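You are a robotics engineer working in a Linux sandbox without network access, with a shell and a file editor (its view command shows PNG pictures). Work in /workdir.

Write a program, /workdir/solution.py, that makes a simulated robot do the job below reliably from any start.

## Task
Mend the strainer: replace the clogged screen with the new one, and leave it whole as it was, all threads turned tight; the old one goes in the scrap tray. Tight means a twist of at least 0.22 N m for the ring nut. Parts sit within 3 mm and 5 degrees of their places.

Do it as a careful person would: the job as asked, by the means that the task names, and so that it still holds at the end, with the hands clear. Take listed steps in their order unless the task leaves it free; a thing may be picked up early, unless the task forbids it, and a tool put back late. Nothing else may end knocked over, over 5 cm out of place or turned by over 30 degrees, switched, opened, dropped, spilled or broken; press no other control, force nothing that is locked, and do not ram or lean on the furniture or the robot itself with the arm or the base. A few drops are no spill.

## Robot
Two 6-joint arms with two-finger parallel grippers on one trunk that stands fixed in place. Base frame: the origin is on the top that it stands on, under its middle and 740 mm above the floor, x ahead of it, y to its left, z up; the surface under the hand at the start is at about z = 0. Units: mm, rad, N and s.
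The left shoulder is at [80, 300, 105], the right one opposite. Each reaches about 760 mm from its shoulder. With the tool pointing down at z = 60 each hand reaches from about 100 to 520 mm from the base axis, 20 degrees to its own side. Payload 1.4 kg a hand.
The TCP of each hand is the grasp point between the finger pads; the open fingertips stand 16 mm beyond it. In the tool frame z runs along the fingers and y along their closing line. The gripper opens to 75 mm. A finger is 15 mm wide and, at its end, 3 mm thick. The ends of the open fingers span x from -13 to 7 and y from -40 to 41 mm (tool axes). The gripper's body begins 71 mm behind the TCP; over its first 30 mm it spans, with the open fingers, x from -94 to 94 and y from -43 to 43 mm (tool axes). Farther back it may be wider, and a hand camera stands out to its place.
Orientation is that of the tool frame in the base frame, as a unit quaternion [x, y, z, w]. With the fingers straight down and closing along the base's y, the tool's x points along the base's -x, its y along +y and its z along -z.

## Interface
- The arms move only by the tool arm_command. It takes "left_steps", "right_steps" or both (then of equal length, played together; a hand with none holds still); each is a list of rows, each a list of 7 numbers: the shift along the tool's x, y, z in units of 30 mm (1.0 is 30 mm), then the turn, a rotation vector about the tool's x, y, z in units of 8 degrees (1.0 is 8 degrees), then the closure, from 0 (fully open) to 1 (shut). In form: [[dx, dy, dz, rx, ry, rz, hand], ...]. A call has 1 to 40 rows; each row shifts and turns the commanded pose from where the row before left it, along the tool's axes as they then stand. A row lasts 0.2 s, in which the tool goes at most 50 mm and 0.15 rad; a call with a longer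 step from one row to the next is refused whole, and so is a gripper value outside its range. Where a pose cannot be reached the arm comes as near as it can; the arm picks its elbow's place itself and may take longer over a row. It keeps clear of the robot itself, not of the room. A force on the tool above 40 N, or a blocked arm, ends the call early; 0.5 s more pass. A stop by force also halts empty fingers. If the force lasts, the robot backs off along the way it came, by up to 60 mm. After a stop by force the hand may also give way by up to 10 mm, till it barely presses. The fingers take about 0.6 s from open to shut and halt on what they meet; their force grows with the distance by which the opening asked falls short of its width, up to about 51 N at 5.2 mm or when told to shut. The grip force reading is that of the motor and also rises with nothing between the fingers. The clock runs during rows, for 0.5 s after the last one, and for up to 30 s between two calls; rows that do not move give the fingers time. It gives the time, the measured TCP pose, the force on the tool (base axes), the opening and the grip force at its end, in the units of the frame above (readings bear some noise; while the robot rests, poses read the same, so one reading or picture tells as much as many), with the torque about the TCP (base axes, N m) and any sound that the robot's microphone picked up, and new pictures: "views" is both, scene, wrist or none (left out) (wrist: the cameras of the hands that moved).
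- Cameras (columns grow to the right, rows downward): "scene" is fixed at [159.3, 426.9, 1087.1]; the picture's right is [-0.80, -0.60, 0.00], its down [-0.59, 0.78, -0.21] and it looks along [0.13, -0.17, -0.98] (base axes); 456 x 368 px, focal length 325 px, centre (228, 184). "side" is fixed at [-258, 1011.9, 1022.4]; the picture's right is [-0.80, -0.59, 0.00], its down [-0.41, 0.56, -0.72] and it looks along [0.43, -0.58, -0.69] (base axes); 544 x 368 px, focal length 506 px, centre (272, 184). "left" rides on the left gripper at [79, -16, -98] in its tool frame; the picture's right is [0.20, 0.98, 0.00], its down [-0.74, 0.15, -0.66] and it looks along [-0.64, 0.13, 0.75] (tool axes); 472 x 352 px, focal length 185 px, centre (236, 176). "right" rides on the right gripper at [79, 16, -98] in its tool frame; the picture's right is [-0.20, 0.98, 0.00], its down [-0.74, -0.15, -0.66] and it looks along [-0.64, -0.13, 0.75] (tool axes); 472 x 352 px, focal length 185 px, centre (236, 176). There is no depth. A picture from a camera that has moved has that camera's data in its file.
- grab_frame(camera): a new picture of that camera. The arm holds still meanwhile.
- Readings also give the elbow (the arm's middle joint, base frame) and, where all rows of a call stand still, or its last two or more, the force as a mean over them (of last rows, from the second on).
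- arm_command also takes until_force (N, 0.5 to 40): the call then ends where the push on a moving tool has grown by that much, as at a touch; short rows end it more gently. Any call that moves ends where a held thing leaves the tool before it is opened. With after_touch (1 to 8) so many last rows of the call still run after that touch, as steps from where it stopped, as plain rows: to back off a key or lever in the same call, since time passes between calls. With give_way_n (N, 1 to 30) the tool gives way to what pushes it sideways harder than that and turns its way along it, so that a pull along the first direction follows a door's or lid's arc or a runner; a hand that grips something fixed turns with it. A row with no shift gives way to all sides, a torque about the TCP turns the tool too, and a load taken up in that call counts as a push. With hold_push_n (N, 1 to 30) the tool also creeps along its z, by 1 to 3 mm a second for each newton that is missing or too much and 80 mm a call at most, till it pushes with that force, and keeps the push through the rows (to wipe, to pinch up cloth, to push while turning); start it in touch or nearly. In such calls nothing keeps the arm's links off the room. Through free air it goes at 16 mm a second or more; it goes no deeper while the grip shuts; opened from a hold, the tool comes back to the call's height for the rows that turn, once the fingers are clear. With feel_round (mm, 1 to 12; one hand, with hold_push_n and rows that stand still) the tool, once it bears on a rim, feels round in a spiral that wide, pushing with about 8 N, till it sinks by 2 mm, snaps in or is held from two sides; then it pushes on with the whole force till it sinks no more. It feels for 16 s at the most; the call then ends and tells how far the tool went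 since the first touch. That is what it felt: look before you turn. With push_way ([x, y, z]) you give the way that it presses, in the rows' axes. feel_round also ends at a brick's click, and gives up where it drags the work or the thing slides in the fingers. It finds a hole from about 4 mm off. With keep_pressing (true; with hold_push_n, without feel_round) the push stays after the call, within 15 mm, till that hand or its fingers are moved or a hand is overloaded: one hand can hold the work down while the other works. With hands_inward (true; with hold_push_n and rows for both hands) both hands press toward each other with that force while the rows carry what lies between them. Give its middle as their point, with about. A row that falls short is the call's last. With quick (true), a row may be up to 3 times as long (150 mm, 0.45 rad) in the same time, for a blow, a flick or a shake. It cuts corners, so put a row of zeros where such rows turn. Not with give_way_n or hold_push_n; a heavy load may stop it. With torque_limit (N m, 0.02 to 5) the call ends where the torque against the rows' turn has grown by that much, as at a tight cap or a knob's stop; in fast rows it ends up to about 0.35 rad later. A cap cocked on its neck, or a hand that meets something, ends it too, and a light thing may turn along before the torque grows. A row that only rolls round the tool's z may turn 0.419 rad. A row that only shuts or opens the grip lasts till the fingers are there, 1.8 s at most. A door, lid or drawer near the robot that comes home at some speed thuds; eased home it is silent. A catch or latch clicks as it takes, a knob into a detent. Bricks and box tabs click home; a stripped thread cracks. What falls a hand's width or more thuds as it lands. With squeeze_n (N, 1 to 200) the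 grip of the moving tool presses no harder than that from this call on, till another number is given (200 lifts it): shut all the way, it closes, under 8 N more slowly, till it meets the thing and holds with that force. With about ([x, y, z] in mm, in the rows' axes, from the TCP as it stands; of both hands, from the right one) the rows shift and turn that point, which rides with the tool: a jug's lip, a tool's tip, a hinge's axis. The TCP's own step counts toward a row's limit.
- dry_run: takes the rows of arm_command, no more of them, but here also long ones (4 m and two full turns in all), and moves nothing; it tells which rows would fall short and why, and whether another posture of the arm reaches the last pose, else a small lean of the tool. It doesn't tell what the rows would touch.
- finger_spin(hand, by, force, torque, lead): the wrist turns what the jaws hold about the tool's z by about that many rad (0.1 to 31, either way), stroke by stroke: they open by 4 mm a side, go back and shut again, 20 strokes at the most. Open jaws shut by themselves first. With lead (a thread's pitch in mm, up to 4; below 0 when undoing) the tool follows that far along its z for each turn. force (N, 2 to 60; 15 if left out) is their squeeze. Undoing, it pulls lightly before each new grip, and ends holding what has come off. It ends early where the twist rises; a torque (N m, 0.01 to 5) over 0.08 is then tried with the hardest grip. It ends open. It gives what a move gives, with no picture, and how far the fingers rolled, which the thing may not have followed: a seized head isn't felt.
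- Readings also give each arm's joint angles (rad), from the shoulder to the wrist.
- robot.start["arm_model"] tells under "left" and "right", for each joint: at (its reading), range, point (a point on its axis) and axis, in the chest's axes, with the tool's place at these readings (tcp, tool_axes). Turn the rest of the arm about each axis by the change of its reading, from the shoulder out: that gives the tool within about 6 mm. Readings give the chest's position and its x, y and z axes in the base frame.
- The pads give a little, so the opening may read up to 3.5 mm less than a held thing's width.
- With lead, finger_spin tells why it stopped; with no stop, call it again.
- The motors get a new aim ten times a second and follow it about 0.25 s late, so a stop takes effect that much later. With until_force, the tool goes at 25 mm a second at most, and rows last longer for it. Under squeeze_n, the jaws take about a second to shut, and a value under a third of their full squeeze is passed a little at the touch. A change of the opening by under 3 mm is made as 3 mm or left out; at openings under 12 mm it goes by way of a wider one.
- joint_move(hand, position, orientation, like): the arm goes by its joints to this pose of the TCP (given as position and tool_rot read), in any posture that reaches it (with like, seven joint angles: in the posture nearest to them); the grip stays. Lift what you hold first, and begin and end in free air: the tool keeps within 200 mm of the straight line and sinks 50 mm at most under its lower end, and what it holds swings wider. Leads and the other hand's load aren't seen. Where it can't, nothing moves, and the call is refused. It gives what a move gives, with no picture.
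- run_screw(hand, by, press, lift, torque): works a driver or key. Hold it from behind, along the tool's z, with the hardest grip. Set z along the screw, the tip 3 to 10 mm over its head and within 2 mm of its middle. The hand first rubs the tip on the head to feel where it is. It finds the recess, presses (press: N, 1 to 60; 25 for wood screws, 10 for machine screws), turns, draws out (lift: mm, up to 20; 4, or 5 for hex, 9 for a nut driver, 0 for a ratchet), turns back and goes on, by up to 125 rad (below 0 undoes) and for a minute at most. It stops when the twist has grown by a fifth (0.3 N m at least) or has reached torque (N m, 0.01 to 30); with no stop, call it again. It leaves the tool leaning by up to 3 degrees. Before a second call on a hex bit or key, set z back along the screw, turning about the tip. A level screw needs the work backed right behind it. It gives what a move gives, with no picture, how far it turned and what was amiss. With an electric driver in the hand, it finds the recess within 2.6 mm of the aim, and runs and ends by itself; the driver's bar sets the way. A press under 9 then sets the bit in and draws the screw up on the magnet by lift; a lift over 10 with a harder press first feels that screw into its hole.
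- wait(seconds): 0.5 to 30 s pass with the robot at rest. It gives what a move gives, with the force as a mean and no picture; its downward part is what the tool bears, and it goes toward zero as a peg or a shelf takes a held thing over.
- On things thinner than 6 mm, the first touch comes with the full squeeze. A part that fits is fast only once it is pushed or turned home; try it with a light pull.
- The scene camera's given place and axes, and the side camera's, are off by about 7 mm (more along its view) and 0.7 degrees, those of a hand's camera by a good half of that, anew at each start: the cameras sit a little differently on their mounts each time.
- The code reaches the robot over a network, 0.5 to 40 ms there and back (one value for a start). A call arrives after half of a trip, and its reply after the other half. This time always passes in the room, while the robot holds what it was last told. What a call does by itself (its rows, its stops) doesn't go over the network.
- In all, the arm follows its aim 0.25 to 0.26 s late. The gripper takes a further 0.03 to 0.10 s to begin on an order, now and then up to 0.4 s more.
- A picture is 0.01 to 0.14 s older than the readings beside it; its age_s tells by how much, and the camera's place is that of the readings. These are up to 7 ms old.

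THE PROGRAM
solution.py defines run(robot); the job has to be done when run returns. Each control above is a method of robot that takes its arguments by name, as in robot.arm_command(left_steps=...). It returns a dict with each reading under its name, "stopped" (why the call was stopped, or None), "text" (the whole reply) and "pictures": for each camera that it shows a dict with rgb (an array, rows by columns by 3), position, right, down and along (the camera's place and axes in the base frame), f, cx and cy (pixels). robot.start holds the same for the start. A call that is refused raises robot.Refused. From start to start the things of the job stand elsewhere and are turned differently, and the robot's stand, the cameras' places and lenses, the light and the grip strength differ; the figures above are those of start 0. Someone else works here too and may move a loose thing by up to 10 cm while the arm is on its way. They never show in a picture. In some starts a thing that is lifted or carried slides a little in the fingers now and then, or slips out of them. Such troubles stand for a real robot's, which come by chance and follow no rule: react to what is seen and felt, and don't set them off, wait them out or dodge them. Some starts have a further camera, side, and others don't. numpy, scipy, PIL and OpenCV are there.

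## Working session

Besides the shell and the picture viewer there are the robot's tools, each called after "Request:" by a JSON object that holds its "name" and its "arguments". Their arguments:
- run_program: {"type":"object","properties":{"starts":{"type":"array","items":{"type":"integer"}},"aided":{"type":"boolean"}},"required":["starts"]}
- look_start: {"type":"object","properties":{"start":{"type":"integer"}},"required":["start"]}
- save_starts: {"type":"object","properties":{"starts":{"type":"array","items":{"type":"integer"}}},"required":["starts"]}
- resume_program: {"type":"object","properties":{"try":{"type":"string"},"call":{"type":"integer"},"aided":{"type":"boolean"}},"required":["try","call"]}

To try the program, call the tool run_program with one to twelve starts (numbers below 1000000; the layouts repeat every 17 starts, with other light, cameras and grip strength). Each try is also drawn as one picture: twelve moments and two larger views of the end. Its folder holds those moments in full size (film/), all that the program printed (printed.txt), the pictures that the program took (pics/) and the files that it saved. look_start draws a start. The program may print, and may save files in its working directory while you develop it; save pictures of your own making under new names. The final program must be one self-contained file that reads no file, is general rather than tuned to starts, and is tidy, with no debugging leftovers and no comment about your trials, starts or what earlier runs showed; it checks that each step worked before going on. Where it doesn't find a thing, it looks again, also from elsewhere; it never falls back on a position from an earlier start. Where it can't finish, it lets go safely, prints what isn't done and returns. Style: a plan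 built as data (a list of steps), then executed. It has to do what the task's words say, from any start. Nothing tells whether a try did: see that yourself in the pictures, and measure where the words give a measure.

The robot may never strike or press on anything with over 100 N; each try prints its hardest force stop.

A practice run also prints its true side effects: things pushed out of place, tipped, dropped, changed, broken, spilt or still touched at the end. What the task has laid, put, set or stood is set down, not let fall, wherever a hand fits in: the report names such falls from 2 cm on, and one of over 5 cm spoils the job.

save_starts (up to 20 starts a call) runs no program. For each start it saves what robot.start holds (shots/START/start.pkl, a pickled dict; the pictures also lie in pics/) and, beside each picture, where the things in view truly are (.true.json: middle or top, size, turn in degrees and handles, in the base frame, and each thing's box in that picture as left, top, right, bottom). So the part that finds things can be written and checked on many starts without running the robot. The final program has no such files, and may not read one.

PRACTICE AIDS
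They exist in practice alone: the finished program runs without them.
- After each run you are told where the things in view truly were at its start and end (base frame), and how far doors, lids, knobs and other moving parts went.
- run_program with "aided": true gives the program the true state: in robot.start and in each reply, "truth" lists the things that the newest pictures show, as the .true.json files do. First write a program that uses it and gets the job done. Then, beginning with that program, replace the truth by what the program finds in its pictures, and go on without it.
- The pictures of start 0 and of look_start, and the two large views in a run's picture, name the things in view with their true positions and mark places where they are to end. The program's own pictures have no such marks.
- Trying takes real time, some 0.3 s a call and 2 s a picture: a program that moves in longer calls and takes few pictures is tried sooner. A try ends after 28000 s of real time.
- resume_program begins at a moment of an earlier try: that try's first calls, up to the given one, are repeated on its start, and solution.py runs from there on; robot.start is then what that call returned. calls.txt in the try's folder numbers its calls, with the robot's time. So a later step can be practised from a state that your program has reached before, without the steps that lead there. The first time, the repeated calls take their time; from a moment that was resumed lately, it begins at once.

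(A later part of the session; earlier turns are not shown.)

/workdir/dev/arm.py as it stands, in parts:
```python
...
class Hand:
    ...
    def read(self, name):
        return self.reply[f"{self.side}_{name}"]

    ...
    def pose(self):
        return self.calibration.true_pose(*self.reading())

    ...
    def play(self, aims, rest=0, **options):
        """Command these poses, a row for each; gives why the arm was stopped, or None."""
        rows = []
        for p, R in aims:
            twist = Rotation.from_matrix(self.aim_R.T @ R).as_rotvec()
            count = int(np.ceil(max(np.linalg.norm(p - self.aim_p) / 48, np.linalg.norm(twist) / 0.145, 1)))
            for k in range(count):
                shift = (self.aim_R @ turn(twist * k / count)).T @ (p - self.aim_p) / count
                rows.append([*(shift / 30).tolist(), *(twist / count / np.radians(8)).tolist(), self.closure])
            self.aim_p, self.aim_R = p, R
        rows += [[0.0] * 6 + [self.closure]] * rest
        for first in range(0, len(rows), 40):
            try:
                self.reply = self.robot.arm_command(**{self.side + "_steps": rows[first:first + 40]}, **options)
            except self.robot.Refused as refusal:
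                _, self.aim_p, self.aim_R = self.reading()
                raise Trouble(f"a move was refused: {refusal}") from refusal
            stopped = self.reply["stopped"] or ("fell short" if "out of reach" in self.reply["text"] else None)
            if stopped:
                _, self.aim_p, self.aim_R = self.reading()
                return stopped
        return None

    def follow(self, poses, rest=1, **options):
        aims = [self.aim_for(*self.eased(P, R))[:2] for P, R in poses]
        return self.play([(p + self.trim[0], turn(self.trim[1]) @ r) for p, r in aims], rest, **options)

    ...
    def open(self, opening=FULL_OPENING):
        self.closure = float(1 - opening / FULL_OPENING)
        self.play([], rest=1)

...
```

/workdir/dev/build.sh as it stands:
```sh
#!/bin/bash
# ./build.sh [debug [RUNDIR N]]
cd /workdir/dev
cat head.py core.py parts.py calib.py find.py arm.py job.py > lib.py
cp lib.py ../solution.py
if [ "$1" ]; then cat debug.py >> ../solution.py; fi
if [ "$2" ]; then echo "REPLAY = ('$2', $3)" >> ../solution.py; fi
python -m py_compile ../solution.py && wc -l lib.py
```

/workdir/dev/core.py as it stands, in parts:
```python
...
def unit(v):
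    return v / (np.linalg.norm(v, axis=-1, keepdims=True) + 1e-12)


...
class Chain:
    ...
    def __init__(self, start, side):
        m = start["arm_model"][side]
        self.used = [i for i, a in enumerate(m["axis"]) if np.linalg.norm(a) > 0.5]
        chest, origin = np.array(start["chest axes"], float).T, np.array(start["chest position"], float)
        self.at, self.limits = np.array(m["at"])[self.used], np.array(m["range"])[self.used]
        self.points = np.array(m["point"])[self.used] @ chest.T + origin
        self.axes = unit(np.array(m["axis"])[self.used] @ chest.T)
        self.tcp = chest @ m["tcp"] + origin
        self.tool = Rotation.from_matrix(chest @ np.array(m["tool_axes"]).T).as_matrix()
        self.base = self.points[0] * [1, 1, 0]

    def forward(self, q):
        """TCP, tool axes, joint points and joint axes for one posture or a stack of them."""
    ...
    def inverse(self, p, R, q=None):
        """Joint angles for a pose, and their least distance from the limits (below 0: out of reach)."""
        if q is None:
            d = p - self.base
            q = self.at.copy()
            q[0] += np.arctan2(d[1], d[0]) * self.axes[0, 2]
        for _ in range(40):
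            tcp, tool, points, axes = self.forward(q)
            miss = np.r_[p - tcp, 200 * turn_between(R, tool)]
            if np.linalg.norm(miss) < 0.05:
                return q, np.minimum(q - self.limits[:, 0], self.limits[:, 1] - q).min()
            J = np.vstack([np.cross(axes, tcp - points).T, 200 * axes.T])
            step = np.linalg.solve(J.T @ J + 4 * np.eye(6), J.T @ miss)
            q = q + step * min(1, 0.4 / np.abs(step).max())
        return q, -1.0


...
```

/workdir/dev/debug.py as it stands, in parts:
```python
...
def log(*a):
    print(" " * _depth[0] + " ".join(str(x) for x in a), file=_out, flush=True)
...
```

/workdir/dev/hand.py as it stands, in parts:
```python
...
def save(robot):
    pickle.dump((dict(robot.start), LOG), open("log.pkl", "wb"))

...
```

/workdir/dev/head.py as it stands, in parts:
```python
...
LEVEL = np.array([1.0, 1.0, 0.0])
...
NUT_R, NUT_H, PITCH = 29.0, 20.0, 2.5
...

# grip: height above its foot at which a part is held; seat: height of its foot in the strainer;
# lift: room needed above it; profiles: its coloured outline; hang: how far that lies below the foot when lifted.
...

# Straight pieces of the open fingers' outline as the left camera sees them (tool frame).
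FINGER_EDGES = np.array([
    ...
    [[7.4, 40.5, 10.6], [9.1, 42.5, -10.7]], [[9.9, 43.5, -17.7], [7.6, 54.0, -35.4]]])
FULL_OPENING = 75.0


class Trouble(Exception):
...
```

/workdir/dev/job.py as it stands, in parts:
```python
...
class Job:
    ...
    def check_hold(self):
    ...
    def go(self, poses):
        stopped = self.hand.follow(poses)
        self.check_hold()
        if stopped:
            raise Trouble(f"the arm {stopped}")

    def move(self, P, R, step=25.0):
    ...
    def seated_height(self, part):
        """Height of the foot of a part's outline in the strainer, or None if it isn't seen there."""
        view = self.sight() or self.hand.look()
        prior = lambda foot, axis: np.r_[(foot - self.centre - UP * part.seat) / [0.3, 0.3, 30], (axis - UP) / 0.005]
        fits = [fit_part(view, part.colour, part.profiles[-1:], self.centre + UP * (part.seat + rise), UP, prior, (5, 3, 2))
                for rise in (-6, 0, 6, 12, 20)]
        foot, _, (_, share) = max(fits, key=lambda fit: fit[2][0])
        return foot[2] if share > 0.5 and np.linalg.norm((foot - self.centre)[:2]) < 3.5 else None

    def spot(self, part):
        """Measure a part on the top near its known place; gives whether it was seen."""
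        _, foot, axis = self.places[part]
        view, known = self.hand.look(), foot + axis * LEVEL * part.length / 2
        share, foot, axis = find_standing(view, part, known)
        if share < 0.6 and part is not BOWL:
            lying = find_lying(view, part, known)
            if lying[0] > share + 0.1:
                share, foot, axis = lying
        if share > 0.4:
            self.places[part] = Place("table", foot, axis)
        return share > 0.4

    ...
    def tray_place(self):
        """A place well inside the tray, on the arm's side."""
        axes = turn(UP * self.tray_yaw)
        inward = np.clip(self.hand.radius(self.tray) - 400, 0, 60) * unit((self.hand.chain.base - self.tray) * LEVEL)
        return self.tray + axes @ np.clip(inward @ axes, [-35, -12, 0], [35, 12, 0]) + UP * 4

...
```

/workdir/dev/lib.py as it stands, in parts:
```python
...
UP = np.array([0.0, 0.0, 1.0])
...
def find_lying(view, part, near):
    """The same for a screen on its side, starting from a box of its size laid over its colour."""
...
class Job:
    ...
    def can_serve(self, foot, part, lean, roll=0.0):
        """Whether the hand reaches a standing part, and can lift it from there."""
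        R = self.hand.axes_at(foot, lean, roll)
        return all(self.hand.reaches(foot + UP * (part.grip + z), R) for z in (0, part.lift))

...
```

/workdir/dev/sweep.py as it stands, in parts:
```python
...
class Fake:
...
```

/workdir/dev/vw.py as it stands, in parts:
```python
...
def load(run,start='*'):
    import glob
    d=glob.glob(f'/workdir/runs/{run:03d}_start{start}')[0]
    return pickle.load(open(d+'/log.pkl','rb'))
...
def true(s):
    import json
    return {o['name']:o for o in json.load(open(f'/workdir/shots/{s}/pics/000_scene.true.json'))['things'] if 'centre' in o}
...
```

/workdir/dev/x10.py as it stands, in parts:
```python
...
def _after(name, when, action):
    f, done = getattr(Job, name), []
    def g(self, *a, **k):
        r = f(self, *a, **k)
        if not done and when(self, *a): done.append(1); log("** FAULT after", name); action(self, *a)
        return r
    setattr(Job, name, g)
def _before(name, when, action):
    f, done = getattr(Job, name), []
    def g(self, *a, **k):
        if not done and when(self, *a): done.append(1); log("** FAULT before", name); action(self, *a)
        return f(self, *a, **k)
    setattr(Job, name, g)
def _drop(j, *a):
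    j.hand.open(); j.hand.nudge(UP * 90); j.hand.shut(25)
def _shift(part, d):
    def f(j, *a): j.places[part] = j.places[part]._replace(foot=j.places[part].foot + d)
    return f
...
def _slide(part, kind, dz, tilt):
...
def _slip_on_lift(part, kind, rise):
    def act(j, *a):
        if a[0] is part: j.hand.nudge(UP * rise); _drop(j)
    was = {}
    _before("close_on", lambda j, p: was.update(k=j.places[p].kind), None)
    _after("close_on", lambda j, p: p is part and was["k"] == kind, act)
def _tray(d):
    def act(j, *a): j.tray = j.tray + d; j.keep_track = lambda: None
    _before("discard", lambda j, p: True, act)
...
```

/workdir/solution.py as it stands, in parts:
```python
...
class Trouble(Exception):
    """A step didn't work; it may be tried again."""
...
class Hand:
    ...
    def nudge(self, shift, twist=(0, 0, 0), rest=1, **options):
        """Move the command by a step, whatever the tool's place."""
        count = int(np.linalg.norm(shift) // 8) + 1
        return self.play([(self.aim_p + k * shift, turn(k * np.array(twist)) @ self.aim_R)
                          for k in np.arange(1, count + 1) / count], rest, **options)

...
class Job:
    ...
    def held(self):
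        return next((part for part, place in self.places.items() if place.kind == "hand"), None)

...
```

View /tmp/a.png

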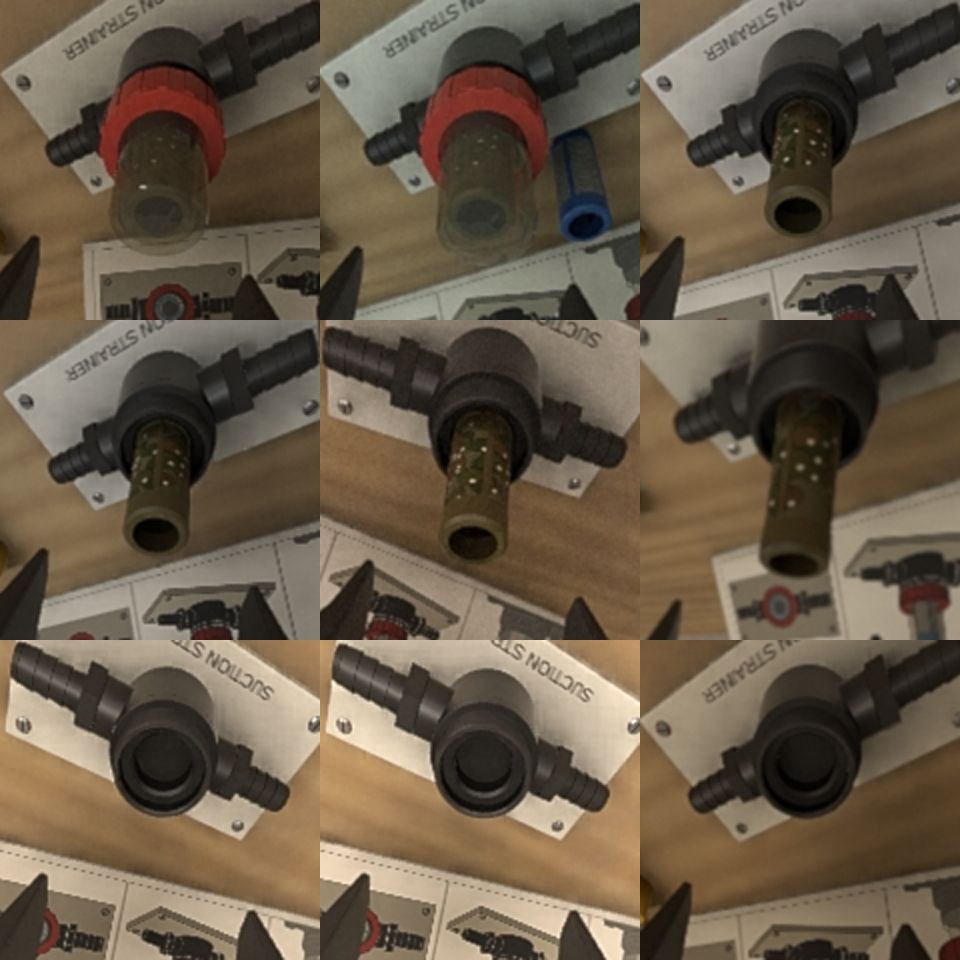

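```bash
cd /workdir/dev; python - <<'E'
def sub(f,a,b):
    s=open(f).read(); assert s.count(a)==1,(f,a,s.count(a)); open(f,'w').write(s.replace(a,b))
s=open('head.py').read()
a=s.index('# grip: height'); b=s.index('# Straight pieces')
s=s[:a]+'''# Coloured outlines, as bands of (radius, height).
NUT = ((0, 0), (28.5, 0), (NUT_R, 0.5), (NUT_R, 19), (28, NUT_H), (20.7, NUT_H)),
TUBE = ((0, 0), (12.3, 0), (13.8, 1.5), (13.8, 20), (13.8, 39), (13.8, 58), (13.8, 76.5), (12.3, 78), (0, 78)),
RINGS = ((0, 0), (12.3, 0), (13.8, 1.5), (13.8, 12)), ((13.8, 66), (13.8, 76.5), (12.3, 78), (0, 78))

# grip: height above its foot at which a part is held; seat: height of its foot in the strainer;
# lift: room needed above it; profiles: its outline; hang: how far that lies below the foot when lifted;
# crown: the outline that shows in the strainer; sure: the share of it that has to be seen there.
Part = namedtuple("Part", "name colour width length grip seat lift profiles hang crown sure")
BOWL = Part("bowl", "red", 40.5, 71.0, 51.0, 58.0, 90.0, NUT, 6.0, NUT, 0.5)
OLD_SCREEN = Part("clogged screen", "olive", 28.0, 78.0, 59.0, 44.0, 62.0, TUBE, 0.0, RINGS[1:], 0.36)
NEW_SCREEN = Part("new screen", "blue", 28.0, 78.0, 59.0, 44.0, 62.0, RINGS, 0.0, RINGS[1:], 0.5)

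'''+s[b:]
s=s.replace('FULL_OPENING = 75.0\n','FULL_OPENING = 75.0\nSHORT = "fell short"\n')
open('head.py','w').write(s)
sub('job.py','part.profiles[-1:], self.centre','part.crown, self.centre')
sub('job.py','if share > 0.5 and np.linalg.norm((foot - self.centre)','if share > part.sure and np.linalg.norm((foot - self.centre)')
sub('job.py','''        if share < 0.6 and part is not BOWL:
            lying = find_lying(view, part, known)
            if lying[0] > share + 0.1:
                share, foot, axis = lying
''','''        if share <= 0.4 and part is not BOWL:
            share, foot, axis = find_lying(view, part, known)
''')
sub('job.py','''        stopped = self.hand.follow(poses)
        self.check_hold()
''','''        stopped = self.hand.follow(poses)
        if stopped == SHORT and np.linalg.norm(self.hand.pose()[0] - poses[-1][0]) < 25:
            stopped = self.hand.follow(poses[-1:])
        self.check_hold()
''')
sub('arm.py','("fell short" if','(SHORT if')
sub('core.py','''        self.base = self.points[0] * [1, 1, 0]
''','''        self.base = self.points[0] * [1, 1, 0]
        self.span = np.linalg.norm(np.diff(self.points[1:4], axis=0), axis=1).sum()
''')
sub('core.py','''        """Joint angles for a pose, and their least distance from the limits (below 0: out of reach)."""''',
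'''        """Joint angles for a pose, and their margin to the limits and to full stretch (below 0: out of reach)."""''')
sub('core.py','''                return q, np.minimum(q - self.limits[:, 0], self.limits[:, 1] - q).min()''',
'''                slack = self.span - np.linalg.norm(points[3] - points[1])
                return q, min(*(q - self.limits[:, 0]), *(self.limits[:, 1] - q), (slack - 5) / 130)''')
E
./build.sh; cat > sweep3.py <<'E'
"""The 17 real layouts with shifted readings."""
import sys,json,glob
from sweep import *
def real():
    out=[]
    for s in range(17):
        T={}
        for f in glob.glob(f'/workdir/shots/{s}/**/*.true.json',recursive=True):
            d=json.load(open(f)); d=d if isinstance(d,list) else d.get('things',d)
            for o in d:
                if 'centre' in o: T[o['name']]=o
        c=lambda n:np.array(T[n]['centre'])*LEVEL
        out.append((c('ring nut'),np.radians(T['ring nut']['yaw']),c('scrap tray'),c('screen')))
    return out
if __name__=='__main__':
    rng=np.random.default_rng(int(sys.argv[2])); L=[]; A=float(sys.argv[3])
    for C,yaw,T,S in real():
        for k in range(int(sys.argv[1])):
            out=unit(T-[60,300,0]); d=out*A if k==0 else rng.uniform(-A,A,3)*LEVEL
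            L.append((C+d,yaw,T+d,S+d))
    bad=0
    for (C,yaw,T,S),side,fail,notes in Pool(2).imap(one,L):
        if fail or notes: print(C[:2].astype(int),S[:2].astype(int),side[0],fail or '',notes[:3]); bad+=bool(fail)
    print('failed',bad,'of',len(L))
E
time python sweep3.py 2 0 25
```

```text
1473 lib.py
failed 0 of 34
real	0m51.761s
user	1m40.911s
sys	0m0.950s
```

```bash
cd /workdir/dev; time python sweep3.py 3 1 42; python sweep.py 40 5 0 | tail -8
```

```text
[388  20] [216 138] l clogged screen>tray: the clogged screen is out of reach []
failed 1 of 51
failed 0 of 40
real	1m16.496s
user	2m29.128s
sys	0m0.880s
```

```bash
cd /workdir/dev; cat > t_reach.py <<'E'
from sweep import *
rob=Fake(); job=Job(rob); H=job.hand
for lean in (0.35,0.45,0.55,0.65,0.75):
    d=unit(np.array([280,-485.,0]))
    print(lean,max(r for r in range(400,700,2) if job.can_serve(H.chain.base+d*r+UP*4,OLD_SCREEN,lean)))
E
python t_reach.py
cat > t_off.py <<'E'
import glob,pickle,numpy as np
np.set_printoptions(suppress=True,precision=1)
for d in sorted(glob.glob('/workdir/runs/0[12]*_start*')):
    if int(d.split('/')[-1][:3])<13 or int(d.split('start')[1])%17 not in (11,12): continue
    try: start,L=pickle.load(open(d+'/log.pkl','rb'))
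    except: continue
    P=np.array([l[3]['left_position'] for l in L if 'left_position' in l[3]]); r=np.linalg.norm(P[:,:2]-[60,300],axis=1)
    Q=np.array([l[3]['left_joint angles'] for l in L if 'left_position' in l[3]])
    print(d.split('/')[-1],r.max().round(),Q[:,3].min())
E
python t_off.py
```

```text
0.35 490
0.45 518
0.55 546
0.65 574
0.75 600
015_start11 582.0 0.85
015_start12 560.0 0.478
016_start3003 579.0 0.461
016_start90009 570.0 0.66
017_start28 581.0 0.3
019_start29 566.0 0.834
021_start11 583.0 0.829
022_start11 579.0 0.876
023_start11 582.0 0.782
023_start12 599.0 0.281
024_start11 579.0 0.845
024_start12 559.0 0.607
026_start46 562.0 0.459
```

```bash
cd /workdir/dev; sed -i 's/np.clip(inward @ axes, \[-35, -12, 0\], \[35, 12, 0\])/np.clip(inward @ axes, [-42, -18, 0], [42, 18, 0])/' job.py; grep -n "inward @" job.py; cat x10.py; sed -n 1,200p ../runs/020_start8/log.txt | grep -n -B8 -A6 "left the tool" | cut -c1-220;  grep -n -B6 -A4 "left the tool" ../runs/023_start15/log.txt | cut -c1-220
```

```text
615:        return self.tray + axes @ np.clip(inward @ axes, [-42, -18, 0], [42, 18, 0]) + UP * 4

import os
_plain = _run
def _after(name, when, action):
    f, done = getattr(Job, name), []
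    def g(self, *a, **k):
        r = f(self, *a, **k)
        if not done and when(self, *a): done.append(1); log("** FAULT after", name); action(self, *a)
        return r
    setattr(Job, name, g)
def _before(name, when, action):
    f, done = getattr(Job, name), []
    def g(self, *a, **k):
        if not done and when(self, *a): done.append(1); log("** FAULT before", name); action(self, *a)
        return f(self, *a, **k)
    setattr(Job, name, g)
def _drop(j, *a):
    j.hand.open(); j.hand.nudge(UP * 90); j.hand.shut(25)
def _shift(part, d):
    def f(j, *a): j.places[part] = j.places[part]._replace(foot=j.places[part].foot + d)
    return f
def _right():
    f = Job.survey
    def survey(self): f(self); self.hand = self.hands[1]
    PLAN[0] = (PLAN[0][0], survey, ())
def _slide(part, kind, dz, tilt):
    f = Job.close_on; done = []
    def close_on(self, p):
        if p is part and self.places[p].kind == kind and not done:
            done.append(1); log("** FAULT slide")
            P, R = self.hand.pose(); _, foot, axis = self.places[p]
            self.hand.nudge(UP * dz, R[:, 1] * tilt); self.hand.shut(25)
            self.places[p] = Place("hand", (foot - P) @ R * [1, 0, 1], unit(axis @ R * [1, 0, 1]))
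        else: f(self, p)
    Job.close_on = close_on
def _slip_on_lift(part, kind, rise):
    def act(j, *a):
        if a[0] is part: j.hand.nudge(UP * rise); _drop(j)
    was = {}
    _before("close_on", lambda j, p: was.update(k=j.places[p].kind), None)
    _after("close_on", lambda j, p: p is part and was["k"] == kind, act)
def _tray(d):
    def act(j, *a): j.tray = j.tray + d; j.keep_track = lambda: None
    _before("discard", lambda j, p: True, act)
def _run(robot):
    s = int(os.getcwd().split("start")[-1].split("/")[0]) if "start" in os.getcwd() else -1
    if s < 0:
        c = {o["name"]: o["centre"] for o in robot.start["truth"] if "centre" in o}["screen"]
        s = min(LAYOUTS, key=lambda k: np.hypot(LAYOUTS[k][0] - c[0], LAYOUTS[k][1] - c[1]))
    FAULTS[s % 17]()
    _plain(robot)
LAYOUTS = {0:(351,609),1:(258,465),2:(285,219),3:(365,133),4:(246,191),5:(228,156),6:(302,438),7:(265,469),8:(375,291),9:(101,146),10:(225,97),11:(178,168),12:(235,153),13:(216,383),14:(281,480),15:(151,190),16:(343,569)}
FAULTS = {
    2: _right, 4: _right, 5: _right,
    0: lambda: (_before("pick_up", lambda j, p, g: p is NEW_SCREEN, _shift(NEW_SCREEN, np.array([-70, -70, 0]))), _before("pick_up", lambda j, p, g: p is BOWL, _shift(BOWL, np.array([0, 95, 0])))),
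    1: lambda: (_tray(np.array([-70, -60, 0])), _before("pick_up", lambda j, p, g: p is NEW_SCREEN, _shift(NEW_SCREEN, np.array([40, 90, 0])))),
    3: lambda: (_slip_on_lift(BOWL, "strainer", 25), _slip_on_lift(OLD_SCREEN, "strainer", 15)),
    6: lambda: (_slip_on_lift(NEW_SCREEN, "table", 8), _slip_on_lift(BOWL, "table", 12)),
    7: lambda: (_before("lower", lambda j, *a: j.held() is OLD_SCREEN, _drop), _after("aim_at_seat", lambda j, h, r: h < 75, lambda j, *a: (j.hand.nudge(UP * -12), _drop(j)))),
    8: lambda: (_slide(NEW_SCREEN, "table", 12, 0.15), _slide(BOWL, "table", 10, -0.12), _slide(OLD_SCREEN, "strainer", 10, 0.12)),
    10: lambda: (_slide(NEW_SCREEN, "table", 10, -0.17), _slide(BOWL, "strainer", 10, 0.15), _slide(BOWL, "table", 8, 0.15)),
    9: lambda: None, 13: lambda: None,
}
127-  < sight view 
128-  68 t145 n3 P [347.6  76.  105.8] lag [ 2.9  0.9 -3.2] F [3.1, -2.0, 1.7] Tz 0.02 gap 75.1 
129-  69 t145 n1 P [347.1  75.6 107.3] lag [ 3.8  0.3 -4.2] F [0.8, -1.0, 1.0] Tz 0.0 gap 75.1 
130-  70 t146 n1 P [345.3  76.7 109.4] lag [ 3.1  0.9 -3.4] F [4.7, -3.6, 2.6] Tz 0.03 gap 75.1 
131-  > close_on bowl
132-   71 t149 n1 P [345.   76.8 109.5] lag [ 2.8  1.  -3.3] F [-2.7, 1.4, -0.4] Tz 0.03 gap 40.0 
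133-  < close_on None {bowl:hand[16.9  0.  48.7][-19.8  -0.  -53.8]}
134-  72 t151 n7 P [344.9  76.3 123. ] lag [ 2.6  0.5 -9.9] F [0.7, 0.1, -0.8] Tz -0.03 gap 40.0 
135:  73 t153 n9 P [343.1  77.3 194.8] lag [ 0.9  1.5 -4.2] F [1.8, -0.5, 0.7] Tz -0.02 gap 31.1 stopped in row 9 (left hand): the held thing left the tool; the commanded pose is now the measured one
136-  ! Trouble the bowl slipped out of the fingers
137- ! Trouble the bowl slipped out of the fingers
138-> empty_hand
139-> withdraw
140- 74 t155 n1 P [343.2  77.4 194.5] lag [ 0.1  0.1 -0.3] F [0.7, 0.3, -0.5] Tz -0.01 gap 74.8 
141-> bring bowl table
128-  68 t143 n1 P [284.7 117.1 108.3] lag [ 3.5  2.  -3.4] F [-2.5, 2.1, -1.8] Tz 0.01 gap 74.9 
129-  69 t144 n1 P [284.2 115.9 109.4] lag [ 2.9  2.3 -2.8] F [-0.1, 0.6, 1.0] Tz -0.01 gap 74.9 
130-  > close_on bowl
131-   70 t146 n1 P [283.5 115.  109.9] lag [ 2.3  1.4 -2.3] F [0.3, 0.2, -0.8] Tz -0.02 gap 39.6 
132-  < close_on None {bowl:hand[17.  0. 49.][-19.7  -0.  -53.8]}
133-  71 t148 n7 P [283.5 114.8 124.8] lag [ 2.2  1.3 -8.4] F [0.4, 0.0, -2.4] Tz 0.02 gap 39.6 
134:  72 t150 n9 P [282.9 114.7 165.9] lag [  1.2   1.5 -33.3] F [-0.4, 0.4, 0.1] Tz -0.03 gap 24.0 stopped in row 5 (left hand): the held thing left the tool; the commanded pose is now the measured one
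135-  73 t151 n3 P [282.7 114.5 166. ] lag [-0.2 -0.2  0.1] F [0.8, 0.2, 0.6] Tz 0.01 gap 0.0 
136-  ! Trouble the bowl slipped out of the fingers
137- ! Trouble the bowl slipped out of the fingers
138-> empty_hand
```

```bash
cd /workdir; sed -n 70,100p runs/025_start44/calls.txt | tr '\n' ';'; python - <<'E'
from PIL import Image
import numpy as np
ims=[Image.open(f'/workdir/runs/025_start44/pics/{n}.png').convert('RGB').resize((472,352)) for n in ('088_left','102_left','105_scene','107_left','110_left','119_left')]
A=[np.array(i) for i in ims]
Image.fromarray(np.vstack([np.hstack(A[:3]),np.hstack(A[3:])])).save('/tmp/a.png')
E
```

```text
70 147.7 s arm_command;71 149.6 s arm_command;72 151.8 s arm_command;73 155.4 s arm_command;74 156.5 s arm_command;75 158.0 s arm_command;76 159.8 s arm_command;77 162.5 s arm_command;78 162.5 s grab_frame;79 168.0 s arm_command;80 168.0 s grab_frame;81 172.3 s arm_command;82 172.3 s grab_frame;83 172.3 s grab_frame;84 174.0 s arm_command;85 174.0 s grab_frame;86 175.2 s arm_command;87 175.2 s grab_frame;88 176.3 s arm_command;89 176.3 s grab_frame;90 178.9 s arm_command;91 180.4 s arm_command;92 182.0 s arm_command;93 182.0 s grab_frame;94 182.9 s arm_command;95 183.8 s arm_command;96 184.8 s arm_command;97 185.7 s arm_command;98 186.6 s arm_command;99 187.5 s arm_command;100 188.4 s arm_command;
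```

View /tmp/a.png

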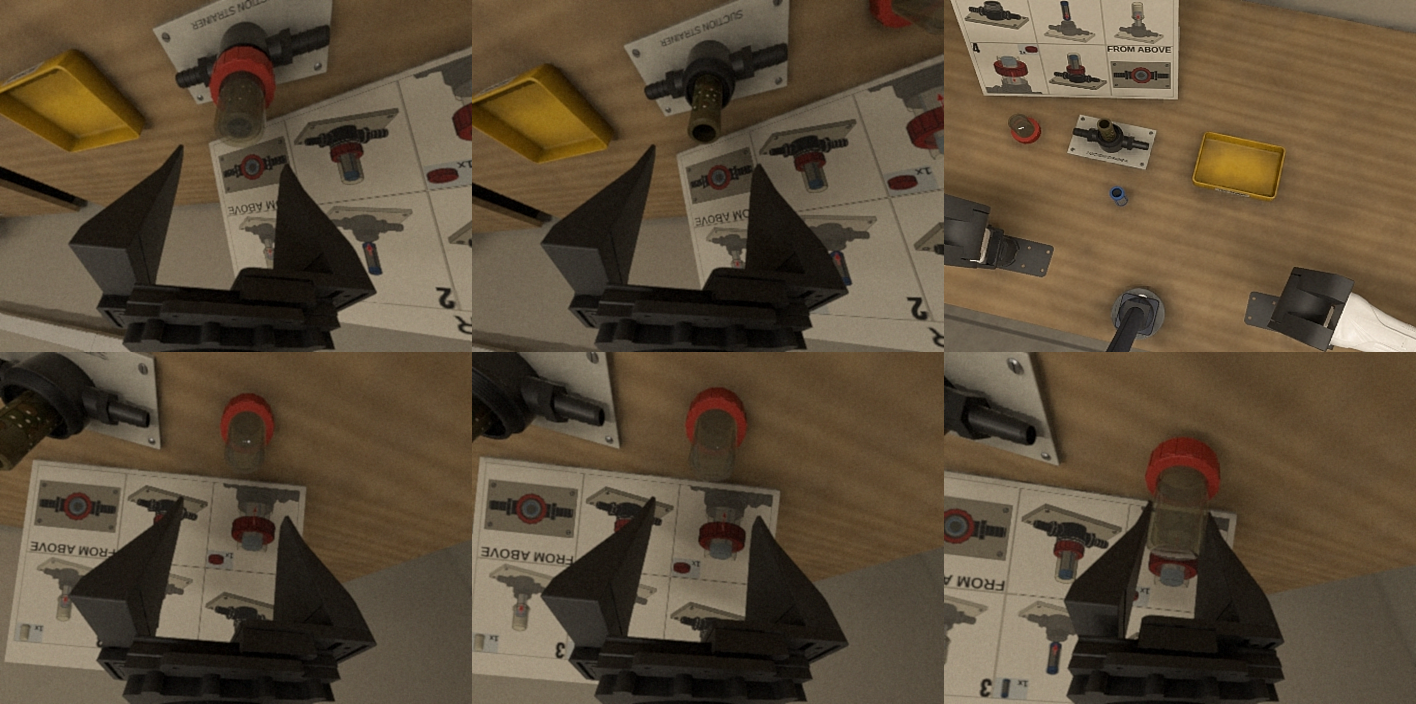

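```bash
cd /workdir/dev; python - <<'E'
s=open('x10.py').read()
s=s[:s.index('FAULTS = {')]+'''def _fail(j, *a): raise Trouble("forced")
_repark = lambda: _before("discard", lambda j, p: True, _fail)
def _fail_discard():
    f, done = Job.roll_at, []
    def g(self, foot, part, lean):
        if part is OLD_SCREEN and not done: done.append(1); log("** FAULT forced"); raise Trouble("forced")
        return f(self, foot, part, lean)
    Job.roll_at = g
FAULTS = {
    11: _fail_discard, 12: _fail_discard, 15: _fail_discard,
    9: lambda: _slip_on_lift(OLD_SCREEN, "strainer", 20),
    13: lambda: _slip_on_lift(OLD_SCREEN, "strainer", 40),
    0: lambda: (_before("pick_up", lambda j, p, g: p is NEW_SCREEN, _shift(NEW_SCREEN, np.array([-70, -70, 0]))), _before("pick_up", lambda j, p, g: p is BOWL, _shift(BOWL, np.array([0, 95, 0])))),
    1: lambda: (_tray(np.array([-70, -60, 0])), _before("pick_up", lambda j, p, g: p is NEW_SCREEN, _shift(NEW_SCREEN, np.array([40, 90, 0])))),
    3: lambda: (_slip_on_lift(BOWL, "strainer", 25), _slip_on_lift(OLD_SCREEN, "strainer", 15)),
    6: lambda: (_slip_on_lift(NEW_SCREEN, "table", 25), _slip_on_lift(BOWL, "table", 30)),
    7: lambda: (_before("lower", lambda j, *a: j.held() is OLD_SCREEN, _drop), _after("aim_at_seat", lambda j, h, r: h < 75, lambda j, *a: (j.hand.nudge(UP * -12), _drop(j)))),
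    8: lambda: (_slide(NEW_SCREEN, "table", 12, 0.15), _slide(BOWL, "table", 10, -0.12), _slide(OLD_SCREEN, "strainer", 10, 0.12)),
    10: lambda: _slip_on_lift(BOWL, "strainer", 92),
}
'''
open('x15.py','w').write(s)
E
./build.sh debug && cat x15.py >> ../solution.py && python -m py_compile ../solution.py
```

```text
1473 lib.py
```

Request:
{"name": "run_program", "arguments": {"starts": [45,46,43,37,49,44,40,51,41,42,52,47], "aided": true}}

```text
start 45: the program ran to its end; ended at 447 s after 274 calls; force stops 0; side effects: none; picture: runs/029_start45/film.png
truly, at the start (base frame, mm): screen middle [178.0, 168.0, 39.0], turned 115.0 degrees; strainer bowl middle [350.0, 50.0, 93.0], turned -90.0 degrees; ring nut middle [350.0, 50.0, 62.0], turned -90.0 degrees; clogged screen middle [350.0, 50.0, 83.0], turned -90.0 degrees; scrap tray top [350.0, -220.0, 4.0], turned -90.0 degrees; scrap tray middle [350.0, -220.0, 20.0], turned -90.0 degrees; leaflet middle [568.0, -38.0, 133.0], turned -102.0 degrees
truly, at the end (base frame, mm): screen middle [350.0, 50.0, 83.0], turned 123.0 degrees; strainer bowl middle [350.0, 50.0, 93.0], turned -88.0 degrees; ring nut middle [350.0, 50.0, 62.0], turned -90.0 degrees; clogged screen middle [334.0, -173.0, 43.0], turned -108.0 degrees; scrap tray middle [350.0, -220.0, 20.0], turned -90.0 degrees
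put the clogged screen in the scrap tray: forced
The strainer is mended.

start 46: the program ran to its end; ended at 436 s after 271 calls; force stops 0; side effects: none; picture: runs/029_start46/film.png
truly, at the start (base frame, mm): screen middle [235.0, 153.0, 39.0], turned -179.0 degrees; strainer bowl middle [350.0, 50.0, 93.0], turned -90.0 degrees; ring nut middle [350.0, 50.0, 62.0], turned -90.0 degrees; clogged screen middle [350.0, 50.0, 83.0], turned -90.0 degrees; scrap tray top [350.0, -220.0, 4.0], turned -90.0 degrees; scrap tray middle [350.0, -220.0, 20.0], turned -90.0 degrees; leaflet middle [567.0, 59.0, 133.0], turned -90.0 degrees
truly, at the end (base frame, mm): screen middle [350.0, 50.0, 83.0], turned -179.0 degrees; strainer bowl middle [350.0, 50.0, 93.0], turned -91.0 degrees; ring nut middle [350.0, 50.0, 62.0], turned -77.0 degrees; clogged screen middle [336.0, -177.0, 43.0], turned -108.0 degrees; scrap tray top [350.0, -220.0, 4.0], turned -90.0 degrees
put the clogged screen in the scrap tray: forced
The strainer is mended.

start 43: the program ran to its end; ended at 267 s after 127 calls; force stops 0; side effects: none; picture: runs/029_start43/film.png
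truly, at the start (base frame, mm): screen middle [101.0, 146.0, 39.0], turned -59.0 degrees; strainer bowl middle [300.0, 100.0, 93.0], turned -90.0 degrees; ring nut middle [300.0, 100.0, 62.0], turned -90.0 degrees; clogged screen middle [300.0, 100.0, 83.0], turned -90.0 degrees; scrap tray top [300.0, -170.0, 4.0], turned -90.0 degrees; scrap tray middle [300.0, -170.0, 20.0], turned -90.0 degrees; leaflet middle [526.0, 62.0, 133.0], turned -91.0 degrees
truly, at the end (base frame, mm): screen middle [101.0, 146.0, 39.0], turned -59.0 degrees; strainer bowl middle [178.0, 14.0, 35.0], turned -117.0 degrees; ring nut middle [178.0, 13.0, 10.0], turned -76.0 degrees; clogged screen middle [212.0, 246.0, 14.0], turned 118.0 degrees; scrap tray top [300.0, -170.0, 4.0], turned -90.0 degrees
put the clogged screen in the scrap tray: the clogged screen slipped out of the fingers
put the clogged screen in the scrap tray: the clogged screen lies where it can't be gripped
put the clogged screen in the scrap tray: the clogged screen lies where it can't be gripped
put the clogged screen in the scrap tray: the clogged screen lies where it can't be gripped
put the clogged screen in the scrap tray: the clogged screen lies where it can't be gripped
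put the clogged screen in the scrap tray: the clogged screen lies where it can't be gripped
Not done: put the clogged screen in the scrap tray; fit the new screen; put the bowl and its nut back; turn the ring nut tight; take the hand away

start 37: the program ran to its end; ended at 314 s after 181 calls; force stops 0; side effects: none; picture: runs/029_start37/film.png
truly, at the start (base frame, mm): screen middle [365.0, 133.0, 39.0], turned 100.0 degrees; strainer bowl middle [300.0, 100.0, 93.0], turned -90.0 degrees; ring nut middle [300.0, 100.0, 62.0], turned -90.0 degrees; clogged screen middle [300.0, 100.0, 83.0], turned -90.0 degrees; scrap tray top [300.0, -170.0, 4.0], turned -90.0 degrees; scrap tray middle [300.0, -170.0, 20.0], turned -90.0 degrees; leaflet middle [551.0, 41.0, 133.0], turned -88.0 degrees
truly, at the end (base frame, mm): screen middle [365.0, 133.0, 39.0], turned 100.0 degrees; strainer bowl middle [163.0, 125.0, 35.0], turned -113.0 degrees; ring nut middle [163.0, 125.0, 10.0], turned -75.0 degrees; clogged screen middle [295.0, 85.0, 84.0], turned -88.0 degrees; scrap tray top [300.0, -170.0, 4.0], turned -90.0 degrees
set the bowl and its nut aside: the bowl slipped out of the fingers
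put the clogged screen in the scrap tray: the clogged screen slipped out of the fingers
put the clogged screen in the scrap tray: the arm fell short
put the clogged screen in the scrap tray: the arm fell short
put the clogged screen in the scrap tray: the arm fell short
put the clogged screen in the scrap tray: the arm fell short
put the clogged screen in the scrap tray: the arm fell short
Not done: put the clogged screen in the scrap tray; fit the new screen; put the bowl and its nut back; turn the ring nut tight; take the hand away

start 49: the program ran to its end; ended at 434 s after 267 calls; force stops 0; side effects: none; picture: runs/029_start49/film.png
truly, at the start (base frame, mm): screen middle [151.0, 190.0, 39.0], turned 90.0 degrees; strainer bowl middle [300.0, 100.0, 93.0], turned -90.0 degrees; ring nut middle [300.0, 100.0, 62.0], turned -90.0 degrees; clogged screen middle [300.0, 100.0, 83.0], turned -90.0 degrees; scrap tray top [300.0, -170.0, 4.0], turned -90.0 degrees; scrap tray middle [300.0, -170.0, 20.0], turned -90.0 degrees; leaflet middle [542.0, 148.0, 133.0], turned -106.0 degrees
truly, at the end (base frame, mm): screen middle [300.0, 100.0, 83.0], turned 75.0 degrees; strainer bowl middle [300.0, 100.0, 93.0], turned -90.0 degrees; ring nut middle [300.0, 100.0, 62.0], turned -84.0 degrees; clogged screen middle [285.0, -127.0, 43.0], turned -113.0 degrees; scrap tray top [300.0, -170.0, 4.0], turned -90.0 degrees
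put the clogged screen in the scrap tray: forced
The strainer is mended.

start 44: the program ran to its end; ended at 397 s after 234 calls; force stops 0; side effects: none; picture: runs/029_start44/film.png
truly, at the start (base frame, mm): screen middle [225.0, 97.0, 39.0], turned 178.0 degrees; strainer bowl middle [350.0, 150.0, 93.0], turned -90.0 degrees; ring nut middle [350.0, 150.0, 62.0], turned -90.0 degrees; clogged screen middle [350.0, 150.0, 83.0], turned -90.0 degrees; scrap tray top [350.0, -120.0, 4.0], turned -90.0 degrees; leaflet middle [535.0, 266.0, 133.0], turned -78.0 degrees; scrap tray middle [350.0, -120.0, 20.0], turned -90.0 degrees
truly, at the end (base frame, mm): screen middle [350.0, 151.0, 83.0], turned -158.0 degrees; strainer bowl middle [389.0, 312.0, 32.0], turned -48.0 degrees; ring nut middle [397.0, 320.0, 28.0], turned -78.0 degrees; clogged screen middle [333.0, -75.0, 43.0], turned -116.0 degrees; scrap tray top [350.0, -120.0, 4.0], turned -90.0 degrees
set the bowl and its nut aside: the bowl slipped out of the fingers
put the bowl and its nut back: the bowl slipped out of the fingers
put the bowl and its nut back: the bowl slipped out of the fingers
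put the bowl and its nut back: the bowl isn't found where it can be taken
put the bowl and its nut back: the bowl isn't found where it can be taken
put the bowl and its nut back: the bowl isn't found where it can be taken
put the bowl and its nut back: the bowl isn't found where it can be taken
Not done: put the bowl and its nut back; turn the ring nut tight; take the hand away

start 40: the program ran to its end; ended at 470 s after 286 calls; force stops 0; side effects: none; picture: runs/029_start40/film.png
truly, at the start (base frame, mm): screen middle [302.0, 438.0, 39.0], turned 49.0 degrees; strainer bowl middle [250.0, 300.0, 93.0], turned -90.0 degrees; ring nut middle [250.0, 300.0, 62.0], turned -90.0 degrees; clogged screen middle [250.0, 300.0, 83.0], turned -90.0 degrees; scrap tray top [250.0, 30.0, 4.0], turned -90.0 degrees; leaflet middle [482.0, 403.0, 133.0], turned -101.0 degrees; scrap tray middle [250.0, 30.0, 20.0], turned -90.0 degrees
truly, at the end (base frame, mm): screen middle [251.0, 300.0, 83.0], turned 22.0 degrees; strainer bowl middle [251.0, 300.0, 93.0], turned -93.0 degrees; ring nut middle [250.0, 300.0, 62.0], turned -79.0 degrees; clogged screen middle [260.0, 35.0, 43.0], turned -142.0 degrees; scrap tray top [250.0, 30.0, 4.0], turned -90.0 degrees
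fit the new screen: the new screen slipped out of the fingers
put the bowl and its nut back: the bowl slipped out of the fingers
The strainer is mended.

start 51: the program ran to its end; ended at 420 s after 255 calls; force stops 0; side effects: none; picture: runs/029_start51/film.png
truly, at the start (base frame, mm): screen middle [351.0, 609.0, 39.0], turned 78.0 degrees; strainer bowl middle [300.0, 350.0, 93.0], turned -90.0 degrees; ring nut middle [300.0, 350.0, 62.0], turned -90.0 degrees; clogged screen middle [300.0, 350.0, 83.0], turned -90.0 degrees; scrap tray top [300.0, 80.0, 4.0], turned -90.0 degrees; leaflet middle [524.0, 349.0, 133.0], turned -89.0 degrees; scrap tray middle [300.0, 80.0, 20.0], turned -90.0 degrees
truly, at the end (base frame, mm): screen middle [300.0, 350.0, 83.0], turned 44.0 degrees; strainer bowl middle [300.0, 350.0, 93.0], turned -87.0 degrees; ring nut middle [300.0, 350.0, 62.0], turned -76.0 degrees; clogged screen middle [300.0, 86.0, 43.0], turned -143.0 degrees
put the bowl and its nut back: the bowl isn't where it was seen
The strainer is mended.

start 41: the program ran to its end; ended at 429 s after 255 calls; force stops 0; side effects: none; picture: runs/029_start41/film.png
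truly, at the start (base frame, mm): screen middle [265.0, 469.0, 39.0], turned -157.0 degrees; strainer bowl middle [300.0, 200.0, 93.0], turned -90.0 degrees; ring nut middle [300.0, 200.0, 62.0], turned -90.0 degrees; clogged screen middle [300.0, 200.0, 83.0], turned -90.0 degrees; scrap tray top [300.0, -70.0, 4.0], turned -90.0 degrees; leaflet middle [582.0, 228.0, 133.0], turned -92.0 degrees; scrap tray middle [300.0, -70.0, 20.0], turned -90.0 degrees
truly, at the end (base frame, mm): screen middle [301.0, 200.0, 83.0], turned 144.0 degrees; strainer bowl middle [300.0, 200.0, 93.0], turned -82.0 degrees; ring nut middle [300.0, 200.0, 62.0], turned -21.0 degrees; clogged screen middle [288.0, -26.0, 43.0], turned -134.0 degrees; scrap tray top [300.0, -70.0, 4.0], turned -90.0 degrees
put the clogged screen in the scrap tray: the clogged screen slipped out of the fingers
fit the new screen: the new screen slipped out of the fingers
The strainer is mended.

start 42: the program ran to its end; ended at 430 s after 262 calls; force stops 0; side effects: none; picture: runs/029_start42/film.png
truly, at the start (base frame, mm): screen middle [375.0, 291.0, 39.0], turned -64.0 degrees; strainer bowl middle [354.0, 71.0, 93.0], turned -135.0 degrees; ring nut middle [354.0, 71.0, 62.0], turned -135.0 degrees; clogged screen middle [354.0, 71.0, 83.0], turned -135.0 degrees; scrap tray top [163.0, -120.0, 4.0], turned -135.0 degrees; scrap tray middle [163.0, -120.0, 20.0], turned -135.0 degrees; leaflet middle [507.0, -135.0, 133.0], turned -148.0 degrees
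truly, at the end (base frame, mm): screen middle [353.0, 71.0, 83.0], turned -100.0 degrees; strainer bowl middle [354.0, 71.0, 93.0], turned -138.0 degrees; ring nut middle [354.0, 71.0, 62.0], turned -131.0 degrees; clogged screen middle [162.0, -99.0, 43.0], turned -175.0 degrees; scrap tray top [163.0, -120.0, 4.0], turned -135.0 degrees; scrap tray middle [163.0, -120.0, 20.0], turned -135.0 degrees
set the bowl and its nut aside: the bowl slipped out of the fingers
The strainer is mended.

start 52: the program ran to its end; ended at 419 s after 247 calls; force stops 0; side effects: none; picture: runs/029_start52/film.png
truly, at the start (base frame, mm): screen middle [258.0, 465.0, 39.0], turned -41.0 degrees; strainer bowl middle [300.0, 350.0, 93.0], turned -90.0 degrees; ring nut middle [300.0, 350.0, 62.0], turned -90.0 degrees; clogged screen middle [300.0, 350.0, 83.0], turned -90.0 degrees; scrap tray top [300.0, 80.0, 4.0], turned -90.0 degrees; leaflet middle [572.0, 245.0, 133.0], turned -81.0 degrees; scrap tray middle [300.0, 80.0, 20.0], turned -90.0 degrees
truly, at the end (base frame, mm): screen middle [300.0, 350.0, 83.0], turned -137.0 degrees; strainer bowl middle [300.0, 350.0, 93.0], turned -91.0 degrees; ring nut middle [300.0, 350.0, 62.0], turned -86.0 degrees; clogged screen middle [305.0, 82.0, 43.0], turned -141.0 degrees; scrap tray top [300.0, 80.0, 4.0], turned -90.0 degrees
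fit the new screen: the new screen isn't where it was seen
The strainer is mended.

start 47: the program ran to its end; ended at 263 s after 136 calls; force stops 0; side effects: none; picture: runs/029_start47/film.png
truly, at the start (base frame, mm): screen middle [216.0, 383.0, 39.0], turned -86.0 degrees; strainer bowl middle [200.0, 200.0, 93.0], turned -90.0 degrees; ring nut middle [200.0, 200.0, 62.0], turned -90.0 degrees; clogged screen middle [200.0, 200.0, 83.0], turned -90.0 degrees; scrap tray top [200.0, -70.0, 4.0], turned -90.0 degrees; leaflet middle [450.0, 302.0, 133.0], turned -95.0 degrees; scrap tray middle [200.0, -70.0, 20.0], turned -90.0 degrees
truly, at the end (base frame, mm): screen middle [216.0, 383.0, 39.0], turned -86.0 degrees; strainer bowl middle [301.0, 319.0, 35.0], turned -50.0 degrees; ring nut middle [302.0, 319.0, 10.0], turned -8.0 degrees; clogged screen middle [206.0, 206.0, 86.0], turned -74.0 degrees; scrap tray top [200.0, -70.0, 4.0], turned -90.0 degrees
put the clogged screen in the scrap tray: the clogged screen slipped out of the fingers
put the clogged screen in the scrap tray: the clogged screen isn't where it was seen
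put the clogged screen in the scrap tray: the clogged screen lies where it can't be gripped
put the clogged screen in the scrap tray: the clogged screen lies where it can't be gripped
put the clogged screen in the scrap tray: the clogged screen lies where it can't be gripped
put the clogged screen in the scrap tray: the clogged screen lies where it can't be gripped
Not done: put the clogged screen in the scrap tray; fit the new screen; put the bowl and its nut back; turn the ring nut tight; take the hand away
```

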